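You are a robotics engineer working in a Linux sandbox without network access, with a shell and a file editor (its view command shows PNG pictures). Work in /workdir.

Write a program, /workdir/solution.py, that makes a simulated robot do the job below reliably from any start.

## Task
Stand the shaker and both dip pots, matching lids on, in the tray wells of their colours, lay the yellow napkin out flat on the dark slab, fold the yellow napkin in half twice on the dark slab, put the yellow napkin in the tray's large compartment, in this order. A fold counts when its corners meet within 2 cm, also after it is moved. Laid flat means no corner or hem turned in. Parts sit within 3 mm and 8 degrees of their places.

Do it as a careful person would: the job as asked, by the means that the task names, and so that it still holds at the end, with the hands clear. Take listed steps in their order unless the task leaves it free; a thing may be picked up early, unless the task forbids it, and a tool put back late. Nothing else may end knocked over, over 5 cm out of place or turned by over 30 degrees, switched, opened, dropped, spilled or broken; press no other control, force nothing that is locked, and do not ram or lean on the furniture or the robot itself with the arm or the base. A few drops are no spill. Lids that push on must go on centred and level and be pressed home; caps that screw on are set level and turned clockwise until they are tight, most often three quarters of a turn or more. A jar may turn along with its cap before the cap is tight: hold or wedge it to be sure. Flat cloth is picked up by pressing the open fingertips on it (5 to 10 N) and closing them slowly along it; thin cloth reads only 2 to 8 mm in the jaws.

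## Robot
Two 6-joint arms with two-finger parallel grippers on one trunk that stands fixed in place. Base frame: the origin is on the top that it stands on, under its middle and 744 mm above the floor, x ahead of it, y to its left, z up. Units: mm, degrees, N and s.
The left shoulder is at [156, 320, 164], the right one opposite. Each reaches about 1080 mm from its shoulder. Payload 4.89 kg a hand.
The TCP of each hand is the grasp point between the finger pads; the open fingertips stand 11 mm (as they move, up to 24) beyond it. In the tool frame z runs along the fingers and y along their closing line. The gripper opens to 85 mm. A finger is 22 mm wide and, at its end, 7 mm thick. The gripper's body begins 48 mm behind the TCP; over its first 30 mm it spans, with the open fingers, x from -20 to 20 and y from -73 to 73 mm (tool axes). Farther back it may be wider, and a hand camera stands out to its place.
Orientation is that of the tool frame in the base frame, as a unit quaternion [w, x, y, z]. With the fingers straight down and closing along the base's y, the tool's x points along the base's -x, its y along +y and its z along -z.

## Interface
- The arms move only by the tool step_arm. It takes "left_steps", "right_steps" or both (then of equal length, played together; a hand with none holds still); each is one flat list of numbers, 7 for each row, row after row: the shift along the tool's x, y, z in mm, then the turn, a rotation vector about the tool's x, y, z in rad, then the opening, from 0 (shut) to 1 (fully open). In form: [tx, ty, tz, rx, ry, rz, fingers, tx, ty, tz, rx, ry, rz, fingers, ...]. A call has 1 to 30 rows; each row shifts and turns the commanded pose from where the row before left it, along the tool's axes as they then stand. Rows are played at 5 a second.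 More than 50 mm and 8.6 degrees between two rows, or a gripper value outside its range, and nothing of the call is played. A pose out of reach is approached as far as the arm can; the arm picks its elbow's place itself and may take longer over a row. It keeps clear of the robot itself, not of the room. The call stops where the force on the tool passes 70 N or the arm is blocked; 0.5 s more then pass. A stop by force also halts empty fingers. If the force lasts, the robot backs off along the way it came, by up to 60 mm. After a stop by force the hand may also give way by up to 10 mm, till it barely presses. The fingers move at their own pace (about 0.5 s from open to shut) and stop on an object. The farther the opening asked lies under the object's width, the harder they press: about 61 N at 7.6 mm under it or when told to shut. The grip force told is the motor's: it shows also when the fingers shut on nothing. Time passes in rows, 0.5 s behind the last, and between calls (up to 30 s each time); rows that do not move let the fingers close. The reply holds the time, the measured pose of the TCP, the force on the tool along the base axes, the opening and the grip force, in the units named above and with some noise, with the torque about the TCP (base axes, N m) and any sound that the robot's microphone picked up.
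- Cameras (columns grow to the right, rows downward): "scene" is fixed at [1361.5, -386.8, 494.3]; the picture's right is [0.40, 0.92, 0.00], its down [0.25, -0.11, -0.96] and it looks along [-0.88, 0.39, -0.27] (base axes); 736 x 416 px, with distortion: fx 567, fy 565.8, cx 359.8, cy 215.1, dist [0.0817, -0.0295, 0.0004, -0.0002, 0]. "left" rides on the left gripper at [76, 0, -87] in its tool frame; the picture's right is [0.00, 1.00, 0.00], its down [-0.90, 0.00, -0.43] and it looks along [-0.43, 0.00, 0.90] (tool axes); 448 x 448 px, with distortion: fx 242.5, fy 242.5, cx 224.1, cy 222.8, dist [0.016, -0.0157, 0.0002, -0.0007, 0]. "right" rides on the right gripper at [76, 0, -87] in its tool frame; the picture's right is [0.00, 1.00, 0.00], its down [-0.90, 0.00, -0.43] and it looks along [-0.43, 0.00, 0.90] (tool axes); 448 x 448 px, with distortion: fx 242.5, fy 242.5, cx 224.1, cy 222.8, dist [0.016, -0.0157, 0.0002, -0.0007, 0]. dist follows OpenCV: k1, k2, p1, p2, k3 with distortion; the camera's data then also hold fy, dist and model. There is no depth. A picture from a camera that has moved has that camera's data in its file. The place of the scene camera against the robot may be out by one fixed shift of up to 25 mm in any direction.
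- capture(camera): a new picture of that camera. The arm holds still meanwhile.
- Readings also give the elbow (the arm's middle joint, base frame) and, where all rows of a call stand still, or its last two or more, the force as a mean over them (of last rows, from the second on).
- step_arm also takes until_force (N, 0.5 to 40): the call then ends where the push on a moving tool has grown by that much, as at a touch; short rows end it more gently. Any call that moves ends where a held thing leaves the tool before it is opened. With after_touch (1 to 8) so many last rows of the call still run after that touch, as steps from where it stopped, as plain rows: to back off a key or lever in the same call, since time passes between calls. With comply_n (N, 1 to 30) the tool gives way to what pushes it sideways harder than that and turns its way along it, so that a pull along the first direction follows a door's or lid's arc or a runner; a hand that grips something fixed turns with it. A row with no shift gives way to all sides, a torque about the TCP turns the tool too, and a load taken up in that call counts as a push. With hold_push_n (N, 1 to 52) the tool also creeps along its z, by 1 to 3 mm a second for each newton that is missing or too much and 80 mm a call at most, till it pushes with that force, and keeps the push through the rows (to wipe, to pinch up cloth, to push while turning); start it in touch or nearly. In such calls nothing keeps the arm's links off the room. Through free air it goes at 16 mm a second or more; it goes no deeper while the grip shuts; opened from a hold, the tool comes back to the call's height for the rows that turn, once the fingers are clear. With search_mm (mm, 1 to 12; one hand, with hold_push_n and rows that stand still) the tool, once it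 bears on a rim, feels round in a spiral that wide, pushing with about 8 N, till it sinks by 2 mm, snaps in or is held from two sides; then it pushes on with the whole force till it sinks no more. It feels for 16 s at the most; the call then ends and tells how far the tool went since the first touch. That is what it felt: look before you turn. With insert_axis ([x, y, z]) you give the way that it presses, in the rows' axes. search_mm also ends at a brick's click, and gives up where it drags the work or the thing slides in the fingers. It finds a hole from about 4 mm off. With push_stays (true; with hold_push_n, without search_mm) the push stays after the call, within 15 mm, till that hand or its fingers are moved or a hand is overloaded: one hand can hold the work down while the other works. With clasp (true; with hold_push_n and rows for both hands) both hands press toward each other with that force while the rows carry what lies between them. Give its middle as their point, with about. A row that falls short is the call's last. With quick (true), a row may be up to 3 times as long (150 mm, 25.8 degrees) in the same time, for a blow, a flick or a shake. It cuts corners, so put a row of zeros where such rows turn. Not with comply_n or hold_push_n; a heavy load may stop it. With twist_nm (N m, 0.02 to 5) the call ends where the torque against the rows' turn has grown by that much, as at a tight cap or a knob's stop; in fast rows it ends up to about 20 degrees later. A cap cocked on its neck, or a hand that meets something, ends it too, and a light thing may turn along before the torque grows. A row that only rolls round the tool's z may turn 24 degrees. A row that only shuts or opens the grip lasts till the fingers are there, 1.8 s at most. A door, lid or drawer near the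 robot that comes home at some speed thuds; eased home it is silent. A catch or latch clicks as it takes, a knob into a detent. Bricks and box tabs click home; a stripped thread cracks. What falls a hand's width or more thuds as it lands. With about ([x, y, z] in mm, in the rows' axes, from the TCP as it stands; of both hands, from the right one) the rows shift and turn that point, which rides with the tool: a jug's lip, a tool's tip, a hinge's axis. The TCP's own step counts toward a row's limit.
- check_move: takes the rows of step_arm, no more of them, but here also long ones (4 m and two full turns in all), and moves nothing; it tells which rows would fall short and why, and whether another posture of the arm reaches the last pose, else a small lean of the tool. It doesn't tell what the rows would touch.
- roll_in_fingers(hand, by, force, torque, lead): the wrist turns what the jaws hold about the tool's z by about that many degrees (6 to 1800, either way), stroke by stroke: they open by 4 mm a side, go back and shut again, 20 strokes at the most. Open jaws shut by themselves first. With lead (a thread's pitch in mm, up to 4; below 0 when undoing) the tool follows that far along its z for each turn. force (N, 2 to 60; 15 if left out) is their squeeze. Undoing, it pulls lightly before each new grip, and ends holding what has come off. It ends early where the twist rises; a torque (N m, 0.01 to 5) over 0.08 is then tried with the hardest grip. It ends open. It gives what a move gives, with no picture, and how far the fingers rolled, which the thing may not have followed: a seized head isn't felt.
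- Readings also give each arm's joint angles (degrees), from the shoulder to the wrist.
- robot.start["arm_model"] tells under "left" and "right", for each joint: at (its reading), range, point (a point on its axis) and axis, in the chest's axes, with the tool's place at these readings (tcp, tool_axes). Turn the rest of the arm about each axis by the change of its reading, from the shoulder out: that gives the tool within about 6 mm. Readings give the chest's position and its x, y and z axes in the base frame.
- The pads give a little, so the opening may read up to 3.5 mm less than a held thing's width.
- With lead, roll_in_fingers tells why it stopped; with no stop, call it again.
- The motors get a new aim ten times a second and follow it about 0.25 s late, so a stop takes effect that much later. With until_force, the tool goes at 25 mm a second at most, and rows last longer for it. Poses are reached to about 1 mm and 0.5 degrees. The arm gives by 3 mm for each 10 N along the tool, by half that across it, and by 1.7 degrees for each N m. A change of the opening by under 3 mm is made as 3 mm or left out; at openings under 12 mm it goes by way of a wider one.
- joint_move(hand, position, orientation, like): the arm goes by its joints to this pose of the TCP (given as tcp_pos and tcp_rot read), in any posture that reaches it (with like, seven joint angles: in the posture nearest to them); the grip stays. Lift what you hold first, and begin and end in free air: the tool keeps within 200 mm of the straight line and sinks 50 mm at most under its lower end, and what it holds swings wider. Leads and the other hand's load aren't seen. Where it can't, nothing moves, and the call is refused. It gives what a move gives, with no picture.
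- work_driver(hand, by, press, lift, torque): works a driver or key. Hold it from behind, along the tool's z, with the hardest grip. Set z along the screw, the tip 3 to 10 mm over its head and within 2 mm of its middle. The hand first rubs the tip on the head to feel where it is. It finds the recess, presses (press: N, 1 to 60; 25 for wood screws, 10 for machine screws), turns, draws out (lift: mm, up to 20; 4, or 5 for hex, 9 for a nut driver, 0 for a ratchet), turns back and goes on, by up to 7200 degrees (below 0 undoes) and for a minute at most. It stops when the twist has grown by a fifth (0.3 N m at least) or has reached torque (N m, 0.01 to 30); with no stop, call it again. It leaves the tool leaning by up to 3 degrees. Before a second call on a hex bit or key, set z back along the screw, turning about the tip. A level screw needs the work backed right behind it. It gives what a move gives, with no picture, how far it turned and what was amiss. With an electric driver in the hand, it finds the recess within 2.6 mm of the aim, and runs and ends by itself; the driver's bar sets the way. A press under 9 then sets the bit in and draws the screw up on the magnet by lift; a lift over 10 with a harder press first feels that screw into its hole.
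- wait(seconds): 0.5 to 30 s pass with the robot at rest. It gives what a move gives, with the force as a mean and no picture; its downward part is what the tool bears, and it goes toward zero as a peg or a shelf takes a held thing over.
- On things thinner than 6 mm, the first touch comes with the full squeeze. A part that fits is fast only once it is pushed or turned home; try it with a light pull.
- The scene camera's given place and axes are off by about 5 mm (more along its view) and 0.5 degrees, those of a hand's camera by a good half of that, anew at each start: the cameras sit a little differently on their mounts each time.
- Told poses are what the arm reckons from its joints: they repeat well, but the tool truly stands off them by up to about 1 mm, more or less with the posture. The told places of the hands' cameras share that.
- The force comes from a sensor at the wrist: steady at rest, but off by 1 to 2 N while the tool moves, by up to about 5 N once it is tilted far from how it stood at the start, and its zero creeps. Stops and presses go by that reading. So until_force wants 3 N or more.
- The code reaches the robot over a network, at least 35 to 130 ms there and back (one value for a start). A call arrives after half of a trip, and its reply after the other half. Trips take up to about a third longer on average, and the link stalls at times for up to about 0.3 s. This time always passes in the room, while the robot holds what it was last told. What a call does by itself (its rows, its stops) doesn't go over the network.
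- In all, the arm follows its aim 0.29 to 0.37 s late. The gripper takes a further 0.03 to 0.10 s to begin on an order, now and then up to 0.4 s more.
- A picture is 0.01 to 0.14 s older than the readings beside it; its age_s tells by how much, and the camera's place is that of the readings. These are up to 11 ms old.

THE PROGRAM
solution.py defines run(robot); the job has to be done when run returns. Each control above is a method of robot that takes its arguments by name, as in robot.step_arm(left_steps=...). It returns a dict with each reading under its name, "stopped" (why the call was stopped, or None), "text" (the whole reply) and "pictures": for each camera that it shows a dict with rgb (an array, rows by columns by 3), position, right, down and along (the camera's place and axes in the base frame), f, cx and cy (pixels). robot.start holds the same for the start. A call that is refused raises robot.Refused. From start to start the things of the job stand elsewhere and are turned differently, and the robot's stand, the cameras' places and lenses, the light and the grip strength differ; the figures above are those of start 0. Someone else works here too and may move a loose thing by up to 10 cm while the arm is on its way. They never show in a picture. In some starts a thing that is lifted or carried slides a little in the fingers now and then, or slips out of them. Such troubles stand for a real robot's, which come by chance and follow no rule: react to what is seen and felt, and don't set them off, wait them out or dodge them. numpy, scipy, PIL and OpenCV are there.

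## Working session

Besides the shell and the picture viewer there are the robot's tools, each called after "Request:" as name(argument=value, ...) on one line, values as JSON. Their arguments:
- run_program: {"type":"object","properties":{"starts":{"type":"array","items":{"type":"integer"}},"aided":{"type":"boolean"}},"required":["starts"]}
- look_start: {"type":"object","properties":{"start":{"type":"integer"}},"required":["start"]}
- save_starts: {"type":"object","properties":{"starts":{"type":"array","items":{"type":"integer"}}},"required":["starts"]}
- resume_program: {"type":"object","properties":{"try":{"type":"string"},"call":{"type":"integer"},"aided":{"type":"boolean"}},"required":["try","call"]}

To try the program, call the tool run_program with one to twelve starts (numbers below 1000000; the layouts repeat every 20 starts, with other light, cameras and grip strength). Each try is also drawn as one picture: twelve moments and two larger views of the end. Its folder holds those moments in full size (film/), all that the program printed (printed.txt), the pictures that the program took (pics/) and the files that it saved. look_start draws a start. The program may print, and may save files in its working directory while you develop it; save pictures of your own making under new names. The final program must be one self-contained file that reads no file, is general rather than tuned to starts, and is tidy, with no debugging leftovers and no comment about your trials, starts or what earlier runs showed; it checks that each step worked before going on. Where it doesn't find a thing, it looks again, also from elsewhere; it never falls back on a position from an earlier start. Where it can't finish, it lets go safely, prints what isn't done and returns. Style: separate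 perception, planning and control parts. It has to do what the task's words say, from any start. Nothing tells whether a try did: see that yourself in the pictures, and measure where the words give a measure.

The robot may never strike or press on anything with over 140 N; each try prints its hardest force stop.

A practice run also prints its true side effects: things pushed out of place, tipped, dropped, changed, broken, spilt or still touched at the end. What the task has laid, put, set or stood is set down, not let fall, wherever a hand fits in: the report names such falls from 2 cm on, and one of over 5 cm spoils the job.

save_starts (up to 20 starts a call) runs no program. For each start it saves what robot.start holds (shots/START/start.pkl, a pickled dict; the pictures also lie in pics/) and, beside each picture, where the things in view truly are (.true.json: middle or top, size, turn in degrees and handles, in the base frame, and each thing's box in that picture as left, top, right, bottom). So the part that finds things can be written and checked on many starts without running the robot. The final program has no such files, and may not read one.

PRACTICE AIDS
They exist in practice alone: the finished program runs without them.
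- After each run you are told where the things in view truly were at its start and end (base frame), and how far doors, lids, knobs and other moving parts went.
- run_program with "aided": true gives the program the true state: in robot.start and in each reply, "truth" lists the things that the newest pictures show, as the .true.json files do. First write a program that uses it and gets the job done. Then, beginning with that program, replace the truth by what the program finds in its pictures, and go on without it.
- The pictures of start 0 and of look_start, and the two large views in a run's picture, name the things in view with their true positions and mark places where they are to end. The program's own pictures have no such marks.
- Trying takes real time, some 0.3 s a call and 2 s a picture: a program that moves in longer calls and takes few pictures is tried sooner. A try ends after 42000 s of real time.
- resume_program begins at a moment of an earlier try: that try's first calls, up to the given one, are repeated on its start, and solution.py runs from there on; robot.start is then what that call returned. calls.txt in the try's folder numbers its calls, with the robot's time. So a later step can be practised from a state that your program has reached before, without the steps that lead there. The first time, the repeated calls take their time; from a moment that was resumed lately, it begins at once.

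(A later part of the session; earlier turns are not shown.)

View /tmp/m.png

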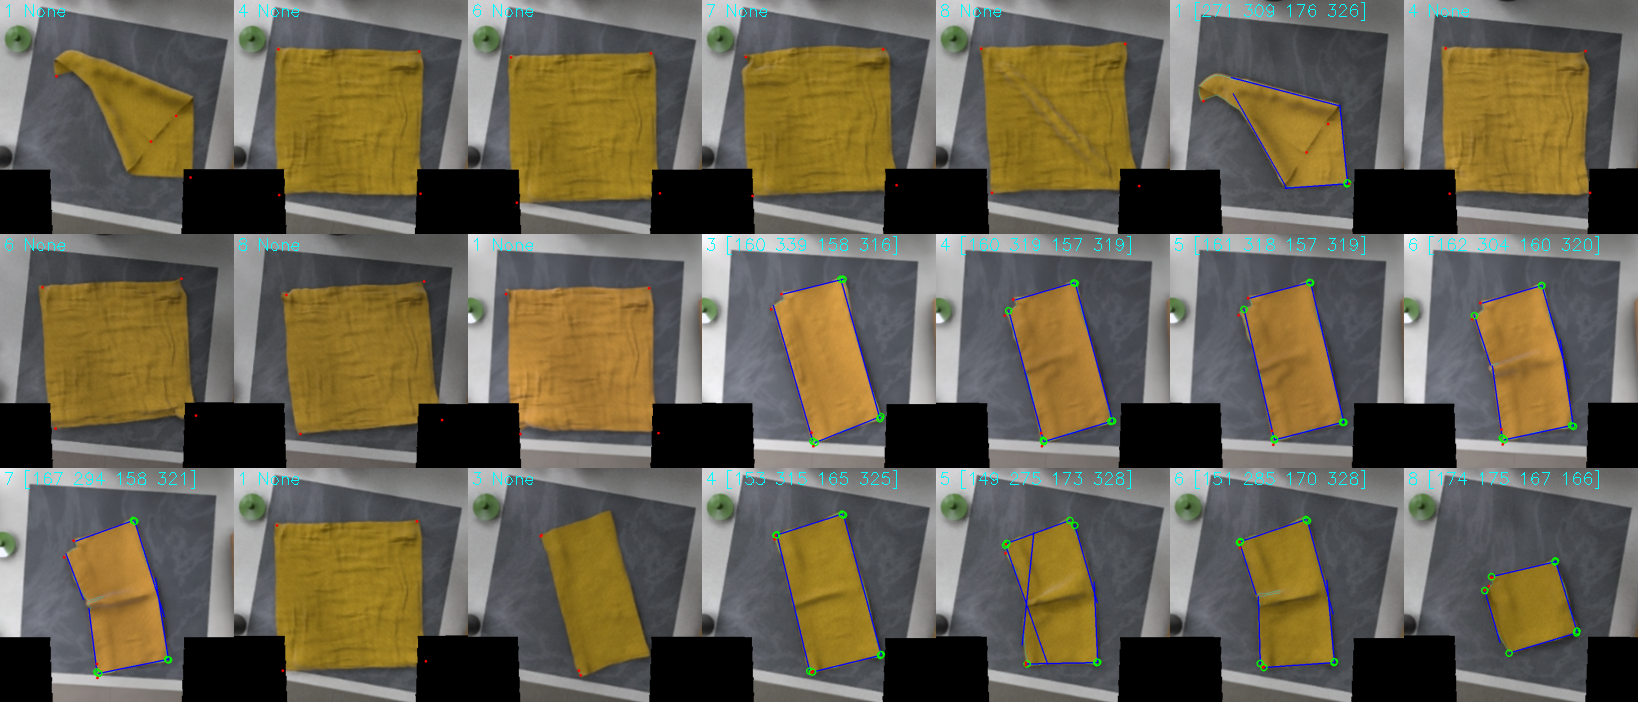

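```bash
cd /workdir && ls -la . src dev && wc -l src/*.py && cat src/00_head.py src/10_view.py
```

```text
.:
total 100
drwxr-xr-x  9 agent agent  4096 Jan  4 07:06 .
drwxr-xr-x 22 root  root   4096 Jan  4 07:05 ..
drwxr-xr-x  2 agent agent  4096 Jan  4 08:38 __pycache__
drwxr-xr-x  3 agent agent  4096 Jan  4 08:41 dev
drwxr-xr-x  2 agent agent  4096 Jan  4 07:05 pics
drwxr-xr-x 98 agent agent  4096 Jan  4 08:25 runs
drwxr-xr-x 22 agent agent  4096 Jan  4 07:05 shots
-rw-r--r--  1 agent agent 60740 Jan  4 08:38 solution.py
drwxr-xr-x  2 agent agent  4096 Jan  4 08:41 src
drwxr-xr-x  3 agent agent  4096 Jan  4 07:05 start0

dev:
total 9836
drwxr-xr-x 3 agent agent    4096 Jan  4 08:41 .
drwxr-xr-x 9 agent agent    4096 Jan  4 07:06 ..
-rw-r--r-- 1 agent agent  664076 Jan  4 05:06 a.png
-rw-r--r-- 1 agent agent 1257400 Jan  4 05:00 b.png
-rw-r--r-- 1 agent agent    5799 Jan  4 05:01 base.py
-rw-r--r-- 1 agent agent    3474 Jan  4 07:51 cal.pk
-rw-r--r-- 1 agent agent   13992 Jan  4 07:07 cl.py
-rw-r--r-- 1 agent agent    2865 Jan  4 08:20 data.py
-rw-r--r-- 1 agent agent    1122 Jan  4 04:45 e1.py
-rw-r--r-- 1 agent agent     260 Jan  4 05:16 e10.py
-rw-r--r-- 1 agent agent     583 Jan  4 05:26 e11.py
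-rw-r--r-- 1 agent agent     403 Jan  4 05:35 e12.py
-rw-r--r-- 1 agent agent     212 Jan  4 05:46 e13.py
-rw-r--r-- 1 agent agent    1018 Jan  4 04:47 e2.py
-rw-r--r-- 1 agent agent    1550 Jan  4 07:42 e20.py
-rw-r--r-- 1 agent agent     639 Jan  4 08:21 e21.py
-rw-r--r-- 1 agent agent    1279 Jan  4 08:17 e22.py
-rw-r--r-- 1 agent agent     881 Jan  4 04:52 e3.py
-rw-r--r-- 1 agent agent    1837 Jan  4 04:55 e4.py
-rw-r--r-- 1 agent agent    1276 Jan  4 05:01 e5.py
-rw-r--r-- 1 agent agent     889 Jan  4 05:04 e6.py
-rw-r--r-- 1 agent agent    1213 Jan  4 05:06 e7.py
-rw-r--r-- 1 agent agent     257 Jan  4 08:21 ed.py
-rw-r--r-- 1 agent agent    2591 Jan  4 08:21 harness.py
-rw-r--r-- 1 agent agent    2246 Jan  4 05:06 kin.py
-rw-r--r-- 1 agent agent     704 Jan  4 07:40 lay.py
-rwxr-xr-x 1 agent agent     393 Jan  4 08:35 log.sh
-rw-r--r-- 1 agent agent 3912617 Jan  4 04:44 m0.png
-rw-r--r-- 1 agent agent 4043094 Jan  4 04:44 m1.png
-rwxr-xr-x 1 agent agent     241 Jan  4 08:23 mk.sh
-rw-r--r-- 1 agent agent    3981 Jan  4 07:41 mock.py
-rw-r--r-- 1 agent agent     871 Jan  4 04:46 mont.py
drwxr-xr-x 2 agent agent    4096 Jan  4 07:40 old
-rw-r--r-- 1 agent agent     572 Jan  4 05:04 pole.py
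-rw-r--r-- 1 agent agent     527 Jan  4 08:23 st_meas.py
-rwxr-xr-x 1 agent agent    1043 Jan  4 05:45 sum.sh
-rw-r--r-- 1 agent agent     605 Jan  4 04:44 summ.py
-rw-r--r-- 1 agent agent    1060 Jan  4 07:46 t_cal.py
-rw-r--r-- 1 agent agent    1823 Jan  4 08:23 t_meas.py
-rw-r--r-- 1 agent agent    1612 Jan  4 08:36 t_meas2.py
-rw-r--r-- 1 agent agent    2029 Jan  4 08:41 t_nap.py
-rw-r--r-- 1 agent agent    1486 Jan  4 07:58 t_plan.py
-rw-r--r-- 1 agent agent    2096 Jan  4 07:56 t_things.py
-rw-r--r-- 1 agent agent    1138 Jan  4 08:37 t_tray.py
-rw-r--r-- 1 agent agent     764 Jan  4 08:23 undef.py

src:
total 92
drwxr-xr-x 2 agent agent  4096 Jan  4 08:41 .
drwxr-xr-x 9 agent agent  4096 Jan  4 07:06 ..
-rw-r--r-- 1 agent agent  4457 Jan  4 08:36 00_head.py
-rw-r--r-- 1 agent agent  8602 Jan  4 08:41 10_view.py
-rw-r--r-- 1 agent agent 12038 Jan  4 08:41 15_things.py
-rw-r--r-- 1 agent agent  4662 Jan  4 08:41 20_napkin.py
-rw-r--r-- 1 agent agent  5454 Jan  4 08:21 30_kin.py
-rw-r--r-- 1 agent agent  7586 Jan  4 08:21 40_plan.py
-rw-r--r-- 1 agent agent  8423 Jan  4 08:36 50_control.py
-rw-r--r-- 1 agent agent  4728 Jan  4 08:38 55_eyes.py
-rw-r--r-- 1 agent agent  6469 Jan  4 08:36 60_rigid.py
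  147 src/00_head.py
  167 src/10_view.py
  245 src/15_things.py
   85 src/20_napkin.py
   91 src/30_kin.py
  134 src/40_plan.py
  169 src/50_control.py
   81 src/55_eyes.py
  140 src/60_rigid.py
 1259 total
"""Set a tasting tray: shaker and lidded dip pots into their wells, then the napkin, laid flat and folded twice.

Units are mm, degrees and N; places are in the robot's base frame. The parts of this file:
geometry, perception (pictures -> places), planning (places -> poses and paths),
control (paths -> robot calls) and the job itself.
"""
import itertools
from collections import namedtuple

import cv2
import numpy as np
from scipy import ndimage, optimize
from scipy.spatial.transform import Rotation

HANDS = ("left", "right")
OTHER = {"left": "right", "right": "left"}
UP = np.array([0.0, 0.0, 1.0])
FULL_OPENING = 85.0


class Trouble(Exception):
    """A step did not work out."""


class NoWay(Trouble):
    """An arm has no clear way to a pose."""


# ======================================================================================
# Geometry
# ======================================================================================

Pose = namedtuple("Pose", "pos rot")
Capsules = namedtuple("Capsules", "starts ends radii")


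def first(findings):
    """The first finding that isn't None, else None."""
    return next((finding for finding in findings if finding is not None), None)


def unit(v):
    v = np.asarray(v, float)
    return v / (np.linalg.norm(v, axis=-1, keepdims=True) + 1e-12)


def dot(a, b):
    return (a * b).sum(-1)


def span(a, b):
    """Level distance between two places."""
    return float(np.hypot(a[0] - b[0], a[1] - b[1]))


def at_height(xy, z):
    return np.array([xy[0], xy[1], z], float)


def heading(degrees):
    return np.array([np.cos(np.radians(degrees)), np.sin(np.radians(degrees))])


def bearing(v):
    return float(np.degrees(np.arctan2(v[1], v[0])))


def left_of(v):
    return np.array([-v[1], v[0]])


def wrap(degrees, period=360.0):
    return (degrees + period / 2) % period - period / 2


def ramp(value, low, high):
    return np.clip((value - low) / (high - low), 0, 1)


def turn(axis, degrees):
    return Rotation.from_rotvec(np.radians(degrees) * unit(axis)).as_matrix()


def angle_between(rot_a, rot_b):
    return float(np.degrees(Rotation.from_matrix(rot_a.T @ rot_b).magnitude()))


def tool_rot(yaw=0.0, tilt=0.0):
    """Fingers down, closing across the heading `yaw`; `tilt` leans the hand toward that heading."""
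    return turn(UP, yaw) @ np.diag([-1.0, 1.0, -1.0]) @ turn([0, 1, 0], tilt)


def leaned(rot, toward, degrees):
    """The orientation `rot` with the back of the hand leaned toward a level direction."""
    return turn([-toward[1], toward[0], 0.0], degrees) @ rot


def between(a, b, t):
    swing = Rotation.from_matrix(a.rot.T @ b.rot).as_rotvec()
    return Pose(a.pos + (b.pos - a.pos) * t, a.rot @ Rotation.from_rotvec(swing * t).as_matrix())


def shifted(pose, by):
    return Pose(pose.pos + np.asarray(by, float), pose.rot)


def stack(poses):
    return Pose(np.array([pose.pos for pose in poses]), np.array([pose.rot for pose in poses]))


def segment_distance(a0, a1, b0, b1):
    """Shortest distance between two line segments; works on arrays of them."""
    da, db, r = a1 - a0, b1 - b0, a0 - b0
    aa, bb, ab = dot(da, da) + 1e-9, dot(db, db) + 1e-9, dot(da, db)
    ar, br = dot(da, r), dot(db, r)
    s = np.clip((ab * br - ar * bb) / (aa * bb - ab * ab + 1e-9), 0, 1)
    t = np.clip((ab * s + br) / bb, 0, 1)
    s = np.clip((ab * t - ar) / aa, 0, 1)
    return np.linalg.norm(r + da * s[..., None] - db * t[..., None], axis=-1)


def capsules(items):
    """Capsules from a list of (end, end, radius); the ends may be arrays of places."""
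    starts, ends, radii = zip(*items)
    return Capsules(np.stack(starts, -2).astype(float), np.stack(ends, -2).astype(float), np.array(radii, float))


def part(shapes, which):
    return Capsules(shapes.starts[..., which, :], shapes.ends[..., which, :], shapes.radii[which])


def joined(*shapes):
    return Capsules(*(np.concatenate(field) for field in zip(*shapes)))


def gap(a, b):
    """Smallest gap between two sets of capsules."""
    distances = segment_distance(a.starts[..., :, None, :], a.ends[..., :, None, :],
                                 b.starts[..., None, :, :], b.ends[..., None, :, :])
    return (distances - a.radii[:, None] - b.radii).min((-2, -1))


def tip_reach(opening):
    """How far the fingertips stand beyond the TCP at an opening."""
    return float(np.interp(opening, [0, 12, 30, 43.3, 55.4, 68.5, 85.3], [23.7, 23.9, 23.3, 22, 19.7, 16.3, 10.5]))




# ======================================================================================
# Perception: pictures
# ======================================================================================

class Camera:
    """The geometry of a picture. `mount` corrects the camera's place (mm) and axes (degrees), along its own axes."""

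    def __init__(self, picture, mount=(0.0,) * 6):
        axes = np.stack([picture["right"], picture["down"], picture["along"]], -1).astype(float)
        self.origin = np.asarray(picture["position"], float) + axes @ mount[:3]
        self.axes = axes @ Rotation.from_rotvec(np.radians(mount[3:])).as_matrix()
        self.focal = np.array([picture["f"], picture.get("fy", picture["f"])], float)
        self.centre = np.array([picture["cx"], picture["cy"]], float)
        self.distortion = np.array(picture.get("dist", np.zeros(5)), float)

    def pixels(self, places):
        x, y, z = np.moveaxis((places - self.origin) @ self.axes, -1, 0)
        x, y = x / np.maximum(z, 1e-3), y / np.maximum(z, 1e-3)
        k1, k2, p1, p2, k3 = self.distortion
        r2 = np.minimum(x * x + y * y, 2.2)
        gain = 1 + r2 * (k1 + r2 * (k2 + r2 * k3)) + 2 * np.clip(p1 * y + p2 * x, -0.1, 0.1)
        return np.stack([x * gain + p2 * r2, y * gain + p1 * r2], -1) * self.focal + self.centre

    def on_level(self, pixels, z):
        """The places at a height that pixels look at."""
        lens = np.array([[self.focal[0], 0, self.centre[0]], [0, self.focal[1], self.centre[1]], [0, 0, 1]])
        flat = cv2.undistortPoints(np.reshape(pixels, (-1, 1, 2)).astype(float), lens, self.distortion)[:, 0]
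        rays = np.c_[flat, np.ones(len(flat))] @ self.axes.T
        return self.origin + rays * ((z - self.origin[2]) / np.minimum(rays[:, 2:], -1e-3))

    def pixel_size(self, place):
        return np.linalg.norm(place - self.origin) / self.focal[0]


class View(Camera):
    """A hand camera's picture, balanced by the colour `white`, with the open gripper and `robot_parts` blanked."""

    def __init__(self, picture, mount=(0.0,) * 6, white=1.0, robot_parts=None):
        super().__init__(picture, mount)
        self.rgb = (np.asarray(picture["rgb"]) / white).astype(np.float32)
        pixels = np.stack(np.indices(self.rgb.shape[:2])[::-1], -1)
        x, y = np.moveaxis((pixels - self.centre) / self.focal, -1, 0)
        self.rgb[y > np.interp(abs(x), [0.27, 0.3, 0.55, 0.8], [0.58, 0.1, 0.1, 0.3])] = np.nan
        if robot_parts is not None:
            coarse = pixels[2::4, 2::4]
            ends = self.on_level(coarse, 50.0)
            gaps = gap(capsules([(self.origin + 0 * ends, ends, 3)]), robot_parts).reshape(coarse.shape[:2])
            self.rgb[cv2.resize(gaps, self.rgb.shape[1::-1]) < 0] = np.nan

    def colours(self, places):
        """The colours seen at a two-dimensional array of places; NaN where they aren't shown."""
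        pixels = np.clip(self.pixels(places), -9, 9999).astype(np.float32)
        return cv2.remap(self.rgb, pixels, None, cv2.INTER_LINEAR, borderValue=(np.nan,) * 3)


def level_grid(centre, half, step, z):
    """Places on a level grid: x grows with the rows and y with the columns."""
    xs, ys = (np.arange(-reach, reach + step / 2, step) for reach in np.broadcast_to(half, 2))
    return np.stack([*np.meshgrid(centre[0] + xs, centre[1] + ys, indexing="ij"), np.full((len(xs), len(ys)), z)], -1)


def tone(colours):
    """Colours on a scale on which a step doesn't depend on the light."""
    return np.log(colours + 8.0)


def tint(colours, name):
    """How surely (0 to 1) colours are of the named kind."""
    tones = tone(colours)
    warm, gold = tones[..., 0] - tones[..., 1], tones[..., 1] - tones[..., 2]
    red = ramp(warm - 0.8 * np.maximum(gold, 0), 0.08, 0.25)
    if name == "red":
        return red
    if name == "green":
        return ramp(-warm, 0.05, 0.15) * ramp(gold, 0.03, 0.16)
    if name == "grey":
        return ramp(np.hypot(warm, gold), 0.3, 0.15)
    return ramp(gold, 0.12, 0.25) * ramp(warm, 0.0, 0.06) * (1 - red)


def edge_points(view, places, outward, reach, brighter_outside=False):
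    """The sharpest step in colour along each line through `places`, and how strong it is."""
    pixel = view.pixel_size(places.mean(0))
    offsets = np.arange(-reach - 2 * pixel, reach + 2 * pixel, pixel / 4)
    seen = view.colours(places[:, None] + outward[:, None] * offsets[:, None]) + 8.0
    slopes = ndimage.gaussian_filter1d(seen, 3, axis=1, order=1, mode="nearest") / seen.mean(1, keepdims=True)
    steps = np.nan_to_num(slopes.mean(-1) if brighter_outside else np.linalg.norm(slopes, axis=-1))[:, 8:-8]
    best = steps.argmax(1)
    return places + outward * offsets[8 + best, None], 4 * steps.max(1) * (best > 0) * (best < steps.shape[1] - 1)


# ======================================================================================
# Perception: the slab, the table and the cameras' mounts
# ======================================================================================

class Square(namedtuple("Square", "centre yaw half")):
    """A level square."""

    def axes(self):
        return turn(UP, self.yaw)

    def beyond(self, places):
        """How far places lie outside the square; below 0 inside."""
        return abs((places[..., :2] - self.centre[:2]) @ self.axes()[:2, :2]).max(-1) - self.half

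    def outline(self, per_side):
        outward = np.repeat([at_height(heading(self.yaw + 90 * side), 0) for side in range(4)], per_side, axis=0)
        along = np.tile(np.linspace(-0.93, 0.93, per_side), 4)[:, None] * np.cross(UP, outward)
        return self.centre + self.half * (outward + along), outward


def find_slab(view):
    """The dark square on the light table, roughly; None if the view doesn't show it."""
    centres = level_grid((330, 0), (220, 320), 10, 0.0).reshape(-1, 1, 3)
    best, least = None, 0.22
    for yaw in range(-45, 45, 3):
        rim, outward = Square(np.zeros(3), yaw, 210.0).outline(10)
        steps = tone(view.colours(centres + rim + 11 * outward)) - tone(view.colours(centres + rim - 11 * outward))
        scores = np.clip(np.nan_to_num(steps[..., 0]), -0.2, 0.6).mean(1)
        if scores.max() > least:
            best, least = Square(centres[scores.argmax(), 0], yaw, 210.0), scores.max()
    return best


def calibrate(pictures, slab):
    """The slab and the hand cameras' mounts that bring its edges together in all (hand, picture) pairs."""
    def unpack(values):
        return Square(values[:3], values[3], values[4]), dict(zip(HANDS, values[5:].reshape(2, 6)))

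    def misses(values):
        slab, mounts = unpack(values)
        off_edge = [slab.beyond(Camera(picture, mounts[hand]).on_level(pixels, slab.centre[2]))
                    for (hand, picture), pixels in zip(pictures, edges) if len(pixels)]
        return np.concatenate([*off_edge, values[2:3] / 8, values[5:] / np.tile([2, 2, 6, 0.3, 0.3, 0.3], 2)])

    values = np.array([*slab.centre, slab.yaw, slab.half, *np.zeros(12)])
    for reach, slack in ((22, 3.0), (8, 1.0), (4, 0.5)):
        slab, mounts = unpack(values)
        edges = []
        for hand, picture in pictures:
            view = View(picture, mounts[hand])
            points, strengths = edge_points(view, *slab.outline(40), reach, brighter_outside=True)
            edges.append(view.pixels(points[strengths > 0.1]))
        values = optimize.least_squares(misses, values, loss="cauchy", f_scale=slack, x_scale="jac").x
    return unpack(values)


def table_white(views, slab):
    """The colour of the table beside the slab, by which a camera's pictures are balanced."""
    rim, outward = slab.outline(40)
    seen = np.vstack([view.colours((rim + 8 * outward)[None])[0][edge_points(view, rim, outward, 4, True)[1] > 0.1]
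                      for view in views])
    return np.nanmedian(seen / seen.mean(-1, keepdims=True), axis=0)


def find_wall(views, slab):
    """The table's left end, beyond which no arm may go, as (normal, distance); None if the views don't show it."""
    ahead, left = slab.axes().T[:2]
    reaches = np.arange(slab.half + 60, 1000, 3.0)
    places = slab.centre + reaches[:, None, None] * left + np.linspace(-slab.half, slab.half, 40)[:, None] * ahead
    drops = np.array([(tone(view.colours(places - 7 * left)) - tone(view.colours(places + 7 * left))).min(-1)
                      for view in views])
    scores = np.clip(np.nan_to_num(np.fmax.reduce(drops)), 0, 0.45).mean(1)
    ends = np.flatnonzero(scores > 0.33)
    return (left, left @ slab.centre + reaches[ends[-1]] - 12) if len(ends) else None
```

```bash
cd /workdir && cat src/15_things.py src/20_napkin.py
```

```text
# ======================================================================================
# Perception: the tray and the round things
# ======================================================================================

# Each round thing is known by one level circle on it: the shaker's cap, a pot's rim, a lid's edge, a well's ring.
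# These are the proportions of the set; its size is measured on the tray. `seat` is the height at which
# what goes into or onto it comes to stand, `tips` and `width` tell where the fingers hold it.
Shape = namedtuple("Shape", "radius circle height girth seat tips width")
SHAPES = {
    "shaker": Shape(radius=17.4, circle=56.5, height=58.5, girth=24.5, seat=0.0, tips=46.0, width=35.0),
    "pot": Shape(radius=27.3, circle=40.5, height=41.0, girth=27.3, seat=35.5, tips=19.0, width=54.6),
    "lid": Shape(radius=27.3, circle=8.5, height=26.5, girth=27.3, seat=0.0, tips=16.0, width=15.0),
    "well": Shape(radius=29.8, circle=12.5, height=15.0, girth=29.8, seat=6.0, tips=0.0, width=0.0),
}
WELL_COLOURS = ("red", "grey", "green")
WELL_PITCH, WELLS_TO_COMPARTMENT, COMPARTMENT_HALF = 74.5, 158.0, 110.0

Tray = namedtuple("Tray", "wells compartment scale")


class Thing(namedtuple("Thing", "colour kind foot scale")):
    """A round thing that stands on the place `foot`."""

    @property
    def key(self):
        return self.colour, self.kind

    @property
    def shape(self):
        return Shape(*(self.scale * np.array(SHAPES[self.kind])))

    def circle(self):
        return self.foot + self.shape.circle * UP

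    def seat(self):
        return self.foot + self.shape.seat * UP


def spokes(count):
    return np.c_[heading(np.arange(count) * 360 / count).T, np.zeros(count)]


def roundness(colours, radii):
    """For each cell and radius (in cells): how much of a circle round it shows as an edge, and how much is in view."""
    tones = cv2.GaussianBlur(tone(colours), (3, 3), 0.7)
    dx, dy = np.gradient(tones, axis=(0, 1))
    power = (dx * dx + dy * dy).sum(-1) + 0.002
    edges = [np.nan_to_num(field.sum(-1) / power) for field in (dx * dx - dy * dy, 2 * dx * dy)]
    reach = int(max(radii)) + 3
    x, y = np.mgrid[-reach:reach + 1, -reach:reach + 1]
    doubled, found = 2 * np.arctan2(y, x), []
    for radius in radii:
        ring = np.exp(-((np.hypot(x, y) - radius) / 0.8) ** 2)
        ring /= ring.sum()
        found.append(cv2.filter2D(edges[0], -1, ring * np.cos(doubled)) + cv2.filter2D(edges[1], -1, ring * np.sin(doubled)))
    return np.array(found), cv2.filter2D(np.isfinite(power).astype(np.float32), -1, ring)


def disc(radius):
    return np.uint8(np.hypot(*np.mgrid[-int(radius):int(radius) + 1, -int(radius):int(radius) + 1]) <= radius)


def disc_mean(values, radius):
    return cv2.filter2D(np.nan_to_num(values).astype(np.float32), -1, disc(radius) / disc(radius).sum())


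def circle_scores(views, grid, radius, colour, sizes=(0.97, 1.03)):
    """How well all views agree on a circle of about this radius, filled with this colour, at each place of a grid."""
    cell = grid[1, 0, 0] - grid[0, 0, 0]
    total, weight = 0.0, 0.35
    for view in views:
        colours = view.colours(grid)
        rounds, shown = roundness(colours, radius / cell * np.array(sizes))
        filled = ramp(disc_mean(tint(colours, colour), 0.9 * radius / cell), 0.15, 0.7)
        total, weight = total + (0.15 * shown + 0.85 * rounds) * filled, weight + shown
    return (total / weight).max(0)


def dark_body_scores(views, grid, radius):
    """How surely the slanted views show a dark body standing on each place of a grid."""
    total, weight = 0.1, 0.2
    for view in views:
        sight = view.origin - grid
        colours = view.colours(grid + 0.8 * radius * (UP + unit(sight * [1, 1, 0])))
        light = colours.mean(-1)
        trust = ramp(np.hypot(sight[..., 0], sight[..., 1]) / sight[..., 2], 0.15, 0.4) * np.isfinite(light)
        dark = ramp(light / np.nanpercentile(view.rgb, 90), 0.7, 0.45) * tint(colours, "grey")
        total, weight = total + trust * np.nan_to_num(dark), weight + trust
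    return total / weight


def peaks(scores, grid, apart, count):
    """The best places of a score map with their scores, best first."""
    scores, found = scores.copy(), []
    for _ in range(count):
        cell = np.unravel_index(scores.argmax(), scores.shape)
        found.append((grid[cell], scores[cell]))
        scores[np.linalg.norm(grid - grid[cell], axis=-1) < apart] = -1
    return found


def centre_of_rings(view, centre, radius):
    """The place near a guess round which a rim looks most alike in all directions."""
    rim = (np.arange(0.8 * radius, 1.13 * radius, 0.5)[:, None, None] * spokes(60)).reshape(-1, 3)
    for reach, step in ((4.8, 0.8), (0.8, 0.2)):
        centres = level_grid(centre, reach, step, centre[2]).reshape(-1, 3)
        tones = tone(view.colours(centres[:, None] + rim)).reshape(len(centres), -1, 60, 3)
        steps = np.nan_to_num(tones[:, 2:] - tones[:, :-2])
        steps /= np.linalg.norm(steps, axis=-1, keepdims=True) + 0.3
        centre = centres[(steps.mean(2) ** 2).sum((1, 2)).argmax()]
    return centre


def likely_things(views, grid, barred, colour, kind, scale):
    """Where on a grid a thing may stand, the likeliest place first. `barred` marks the cells where it can't."""
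    shape = Thing(colour, kind, None, scale).shape
    scores = circle_scores(views, grid + shape.circle * UP, shape.radius, colour)
    if kind == "shaker":
        scores += circle_scores(views, grid + 6 * UP, shape.girth, colour)
        scores *= dark_body_scores(views, grid, shape.girth) / 2
    return [Thing(colour, kind, place, scale) for place, score in peaks(scores * ~barred, grid, 40, 3) if score > 0.25]


def measure_thing(view, thing, reach=14.0):
    """The thing as a close view from above shows it, within `reach` of where it is thought to be; None if it isn't there."""
    grid = level_grid(thing.foot, reach + 45, 1.2, thing.circle()[2])
    near = np.linalg.norm(grid - thing.circle(), axis=-1) < reach
    (centre, score), = peaks(circle_scores([view], grid, thing.shape.radius, thing.colour, (0.96, 1.0, 1.04)) * near, grid, 1, 1)
    centre = centre_of_rings(view, centre, thing.shape.radius)
    if score < 0.42 or thing.kind not in ("shaker", kind_by_rim(view, centre, thing.shape.radius, thing.colour)):
        return None
    return thing._replace(foot=at_height(centre, thing.foot[2]))


def kind_by_rim(view, centre, radius, colour):
    """A well has a wooden ring; a pot's rim has its colour and is lighter than its inside; a lid is all alike."""
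    inner, rim = np.nan_to_num(view.colours(centre + radius * np.array([0.7, 0.93])[:, None, None] * spokes(36))) + 1
    if tint(rim, "wood").mean() > tint(rim, colour).mean():
        return "well"
    return "pot" if np.median(inner.max(-1) / rim.max(-1)) < 0.85 else "lid"


def find_tray(views, grid, pattern, kinds):
    """The tray, known by the `kinds` of things on top at its outer wells and by the wooden floor beside them."""
    level = grid[0, 0, 2]
    wood = np.nan_to_num(np.fmax.reduce([tint(view.colours(grid), "wood") for view in views]))

    def places_of(colour):
        scores = [circle_scores(views, grid + (top.circle()[2] - level) * UP,
                                top.shape.radius * (0.85 if top.kind == "well" else 1.0), colour, (0.92, 1.0, 1.08))
                  for top in pile_at(pattern, colour) if top.kind in kinds]
        return peaks(np.max(scores, axis=0), grid, 30, 5)

    best, least = None, 0.3
    for (red, red_score), (green, green_score), side in itertools.product(places_of("red"), places_of("green"), (-90, 90)):
        tray = tray_from_wells(red, green, side)
        floor = np.vstack([tray.compartment._replace(half=half).outline(5)[0] for half in (40, 90)])
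        cells = (floor - grid[0, 0])[:, :2] / (grid[1, 0, 0] - grid[0, 0, 0])
        score = min(red_score, green_score) * ndimage.map_coordinates(wood, cells.T, order=1).mean()
        if 0.85 < tray.scale < 1.18 and score > least:
            best, least = tray, score
    return best


def tray_from_wells(red, green, side):
    """The tray whose outer wells stand at these places, with the compartment to one side (degrees) of their row."""
    scale, middle, yaw = span(red, green) / (2 * WELL_PITCH), (red + green) / 2, bearing(green - red) + side
    wells = {colour: Thing(colour, "well", foot, scale) for colour, foot in zip(WELL_COLOURS, (red, middle, green))}
    centre = wells["grey"].seat() + at_height(heading(yaw), 0) * WELLS_TO_COMPARTMENT * scale
    return Tray(wells, Square(centre, yaw, COMPARTMENT_HALF * scale), scale)


def in_place(tray, key):
    """A thing as it stands in its place in the tray."""
    colour, kind = key
    return Thing(colour, kind, holder_of(tray, key).seat(), tray.scale)


def holder_of(tray, key):
    """The well that a thing goes into, or the pot that a lid goes onto."""
    colour, kind = key
    return in_place(tray, (colour, "pot")) if kind == "lid" else tray.wells[colour]


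def pile_at(tray, colour):
    """An outer well with all that belongs in it, from the top down."""
    return [in_place(tray, (colour, "lid")), in_place(tray, (colour, "pot")), tray.wells[colour]]


def measure_tray(view, tray):
    """The tray as a close view of its wells shows it; None if they aren't there."""
    tops = [first(measure_thing(view, thing) for thing in pile_at(tray, colour)) for colour in ("red", "green")]
    if not all(tops):
        return None
    red, green = (at_height(top.foot, tray.wells["grey"].foot[2]) for top in tops)
    return tray_from_wells(red, green, 90 * np.sign(wrap(tray.compartment.yaw - bearing(green - red))))


class Site:
    """What is known of the table and the things on it."""

    def __init__(self):
        self.level = 0.0
        self.slab = None
        self.wall = None
        self.tray = None
        self.things = {}
        self.seated = []

    def grid(self):
        """The part of the table's level that the arms can work on."""
        return level_grid((250, 0), (430, 760), 2.5, self.level)

    def ground(self, place):
        """The place on the table, or on the tray's floor, under a place."""
        compartment = self.tray.compartment
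        return at_height(place, compartment.centre[2] if compartment.beyond(place) < 0 else self.level)

    def on_tray(self, places):
        compartment = self.tray.compartment
        wells = compartment._replace(centre=(compartment.centre + self.tray.wells["grey"].foot) / 2)
        return np.minimum(compartment.beyond(places), wells.beyond(places) - 10) < 14

    def obstacles(self, apart_from=None):
        """The things as capsules, leaving out one of them and what it stands on."""
        things = [thing for thing in self.things.values()
                  if apart_from is None or thing.key != apart_from.key and span(thing.foot, apart_from.foot) > 15]
        return capsules([(thing.foot, thing.foot + (thing.shape.height - 0.7 * thing.shape.girth) * UP, thing.shape.girth)
                         for thing in things]) if things else None

    def free_room(self, places):
        """How far places on the table lie from the robot's feet, the wells and the things."""
        discs = [(np.zeros(2), 50), *((SHOULDER * mirror, 75) for mirror in MIRROR.values()),
                 *((thing.foot, thing.shape.girth) for thing in [*self.tray.wells.values(), *self.things.values()])]
        return np.min([np.linalg.norm(places[..., :2] - centre[:2], axis=-1) - radius for centre, radius in discs], axis=0)


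def bare_spots(view, site):
    """Places on the slab with nothing near them, the freest first."""
    grid = level_grid(site.slab.centre, 1.45 * site.slab.half, 4.0, site.level)
    bare = (tint(view.colours(grid), "grey") > 0.5) & (site.slab.beyond(grid) < 25)
    room = np.minimum(4.0 * ndimage.distance_transform_edt(bare), site.free_room(grid))
    return [place for place, free in peaks(room, grid, 70, 5) if free > 45]


# ======================================================================================
# Perception: the napkin
# ======================================================================================

# A straight stretch of the outline, with the cloth on its left; `square` tells at which ends it makes a right angle.
Edge = namedtuple("Edge", "start end square")


def fit_line(points):
    """A place on the line through points, and its direction from the first of them toward the last."""
    direction, place = cv2.fitLine(points.astype(np.float32), cv2.DIST_L1, 0, 0.01, 0.01).reshape(2, 2).astype(float)
    return place, direction * np.copysign(1, direction @ (points[-1] - points[0]))


def find_napkin(views, grid, on_wood):
    """The napkin on a grid of 1 mm, if the views show all of it. `on_wood` marks where the ground is yellowish too."""
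    colours = np.array([cv2.GaussianBlur(view.colours(grid), (5, 5), 1.0) for view in views])
    seen = np.isfinite(colours).all(-1)
    colours = np.nansum(colours, axis=0) / np.maximum(seen.sum(0), 1)[..., None]
    gold = (tone(colours[..., 1]) - tone(colours[..., 2])) * (tint(colours, "wood") > 0.3)
    full = np.sort(gold, axis=None)[-9000]
    cloth = cv2.morphologyEx(np.uint8(gold > full * np.where(on_wood, 0.76, 0.5)), cv2.MORPH_OPEN, disc(4))
    outlines = cv2.findContours(cloth, cv2.RETR_EXTERNAL, cv2.CHAIN_APPROX_NONE)[0]
    if full < 0.55 or not outlines:
        return None
    cells = tuple(max(outlines, key=cv2.contourArea)[:, 0, ::-1].T)
    napkin = Napkin(grid[cells][:, :2])
    return napkin if napkin.area > 8000 and ndimage.binary_erosion(seen.any(0), iterations=3)[cells].all() else None


class Napkin:
    """The napkin as its outline, which runs counterclockwise, shows it from above."""

    def __init__(self, outline):
        self.outline = outline
        self.contour = outline.astype(np.float32)
        moments = cv2.moments(self.contour[:, None])
        self.area = moments["m00"]
        self.centre = np.array([moments["m10"], moments["m01"]]) / self.area

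    def depth(self, place):
        """How far a place lies inside the outline."""
        return cv2.pointPolygonTest(self.contour, (float(place[0]), float(place[1])), True)

    def chord(self, place, direction):
        """How far the cloth reaches back (below 0) and ahead from a place along a direction."""
        offsets = self.outline - place
        sides = offsets @ left_of(direction) > 0
        crossings = offsets[sides != np.roll(sides, 1)] @ direction
        if self.depth(place) < 1:
            return np.zeros(2)
        return np.array([crossings[crossings < 0].max(), crossings[crossings > 0].min()])

    def edges(self, band):
        """The straight stretches of the outline, cut to where a band of this depth along them is all cloth."""
        bends = cv2.approxPolyDP(self.contour, 8, True)[:, 0]
        marks = sorted(np.linalg.norm(self.outline - bend, axis=1).argmin() for bend in bends)
        for begin, end in zip(marks, marks[1:] + [marks[0] + len(self.outline)]):
            points = self.outline.take(range(begin + 8, end - 8), axis=0, mode="wrap")
            if len(points) > 50:
                place, along = fit_line(points)
                rim, shallow, middle, deep = (self.chord(place + depth * left_of(along), along) for depth in (6, 25, band, 85))
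                back, ahead = max(rim[0], shallow[0], middle[0]), min(rim[1], shallow[1], middle[1])
                square = (abs(deep - shallow) < 14) & (abs(middle - shallow) < 12) & (abs(rim - shallow) < 25)
                yield Edge(place + back * along, place + ahead * along, square)

    def corners(self):
        """The corners of the four-sided figure that the outline follows best."""
        corners = cv2.boxPoints(cv2.minAreaRect(self.contour)).astype(float)
        for reach in (40, 14, 7):
            lines = []
            for start, end in zip(corners, np.roll(corners, -1, axis=0)):
                along, offsets = unit(end - start), self.outline - (start + end) / 2
                near = (abs(offsets @ along) < 0.4 * span(start, end)) & (abs(offsets @ left_of(along)) < reach)
                place, along = fit_line(self.outline[near]) if near.sum() > 30 else (start, along)
                lines.append([*left_of(along), -left_of(along) @ place])
            crossings = np.cross(np.roll(lines, 1, axis=0), lines)
            corners = crossings[:, :2] / crossings[:, 2:]
        return corners

    def tip(self):
        """The place on the outline that sticks out farthest."""
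        return self.outline[np.linalg.norm(self.outline - self.centre, axis=1).argmax()]
```

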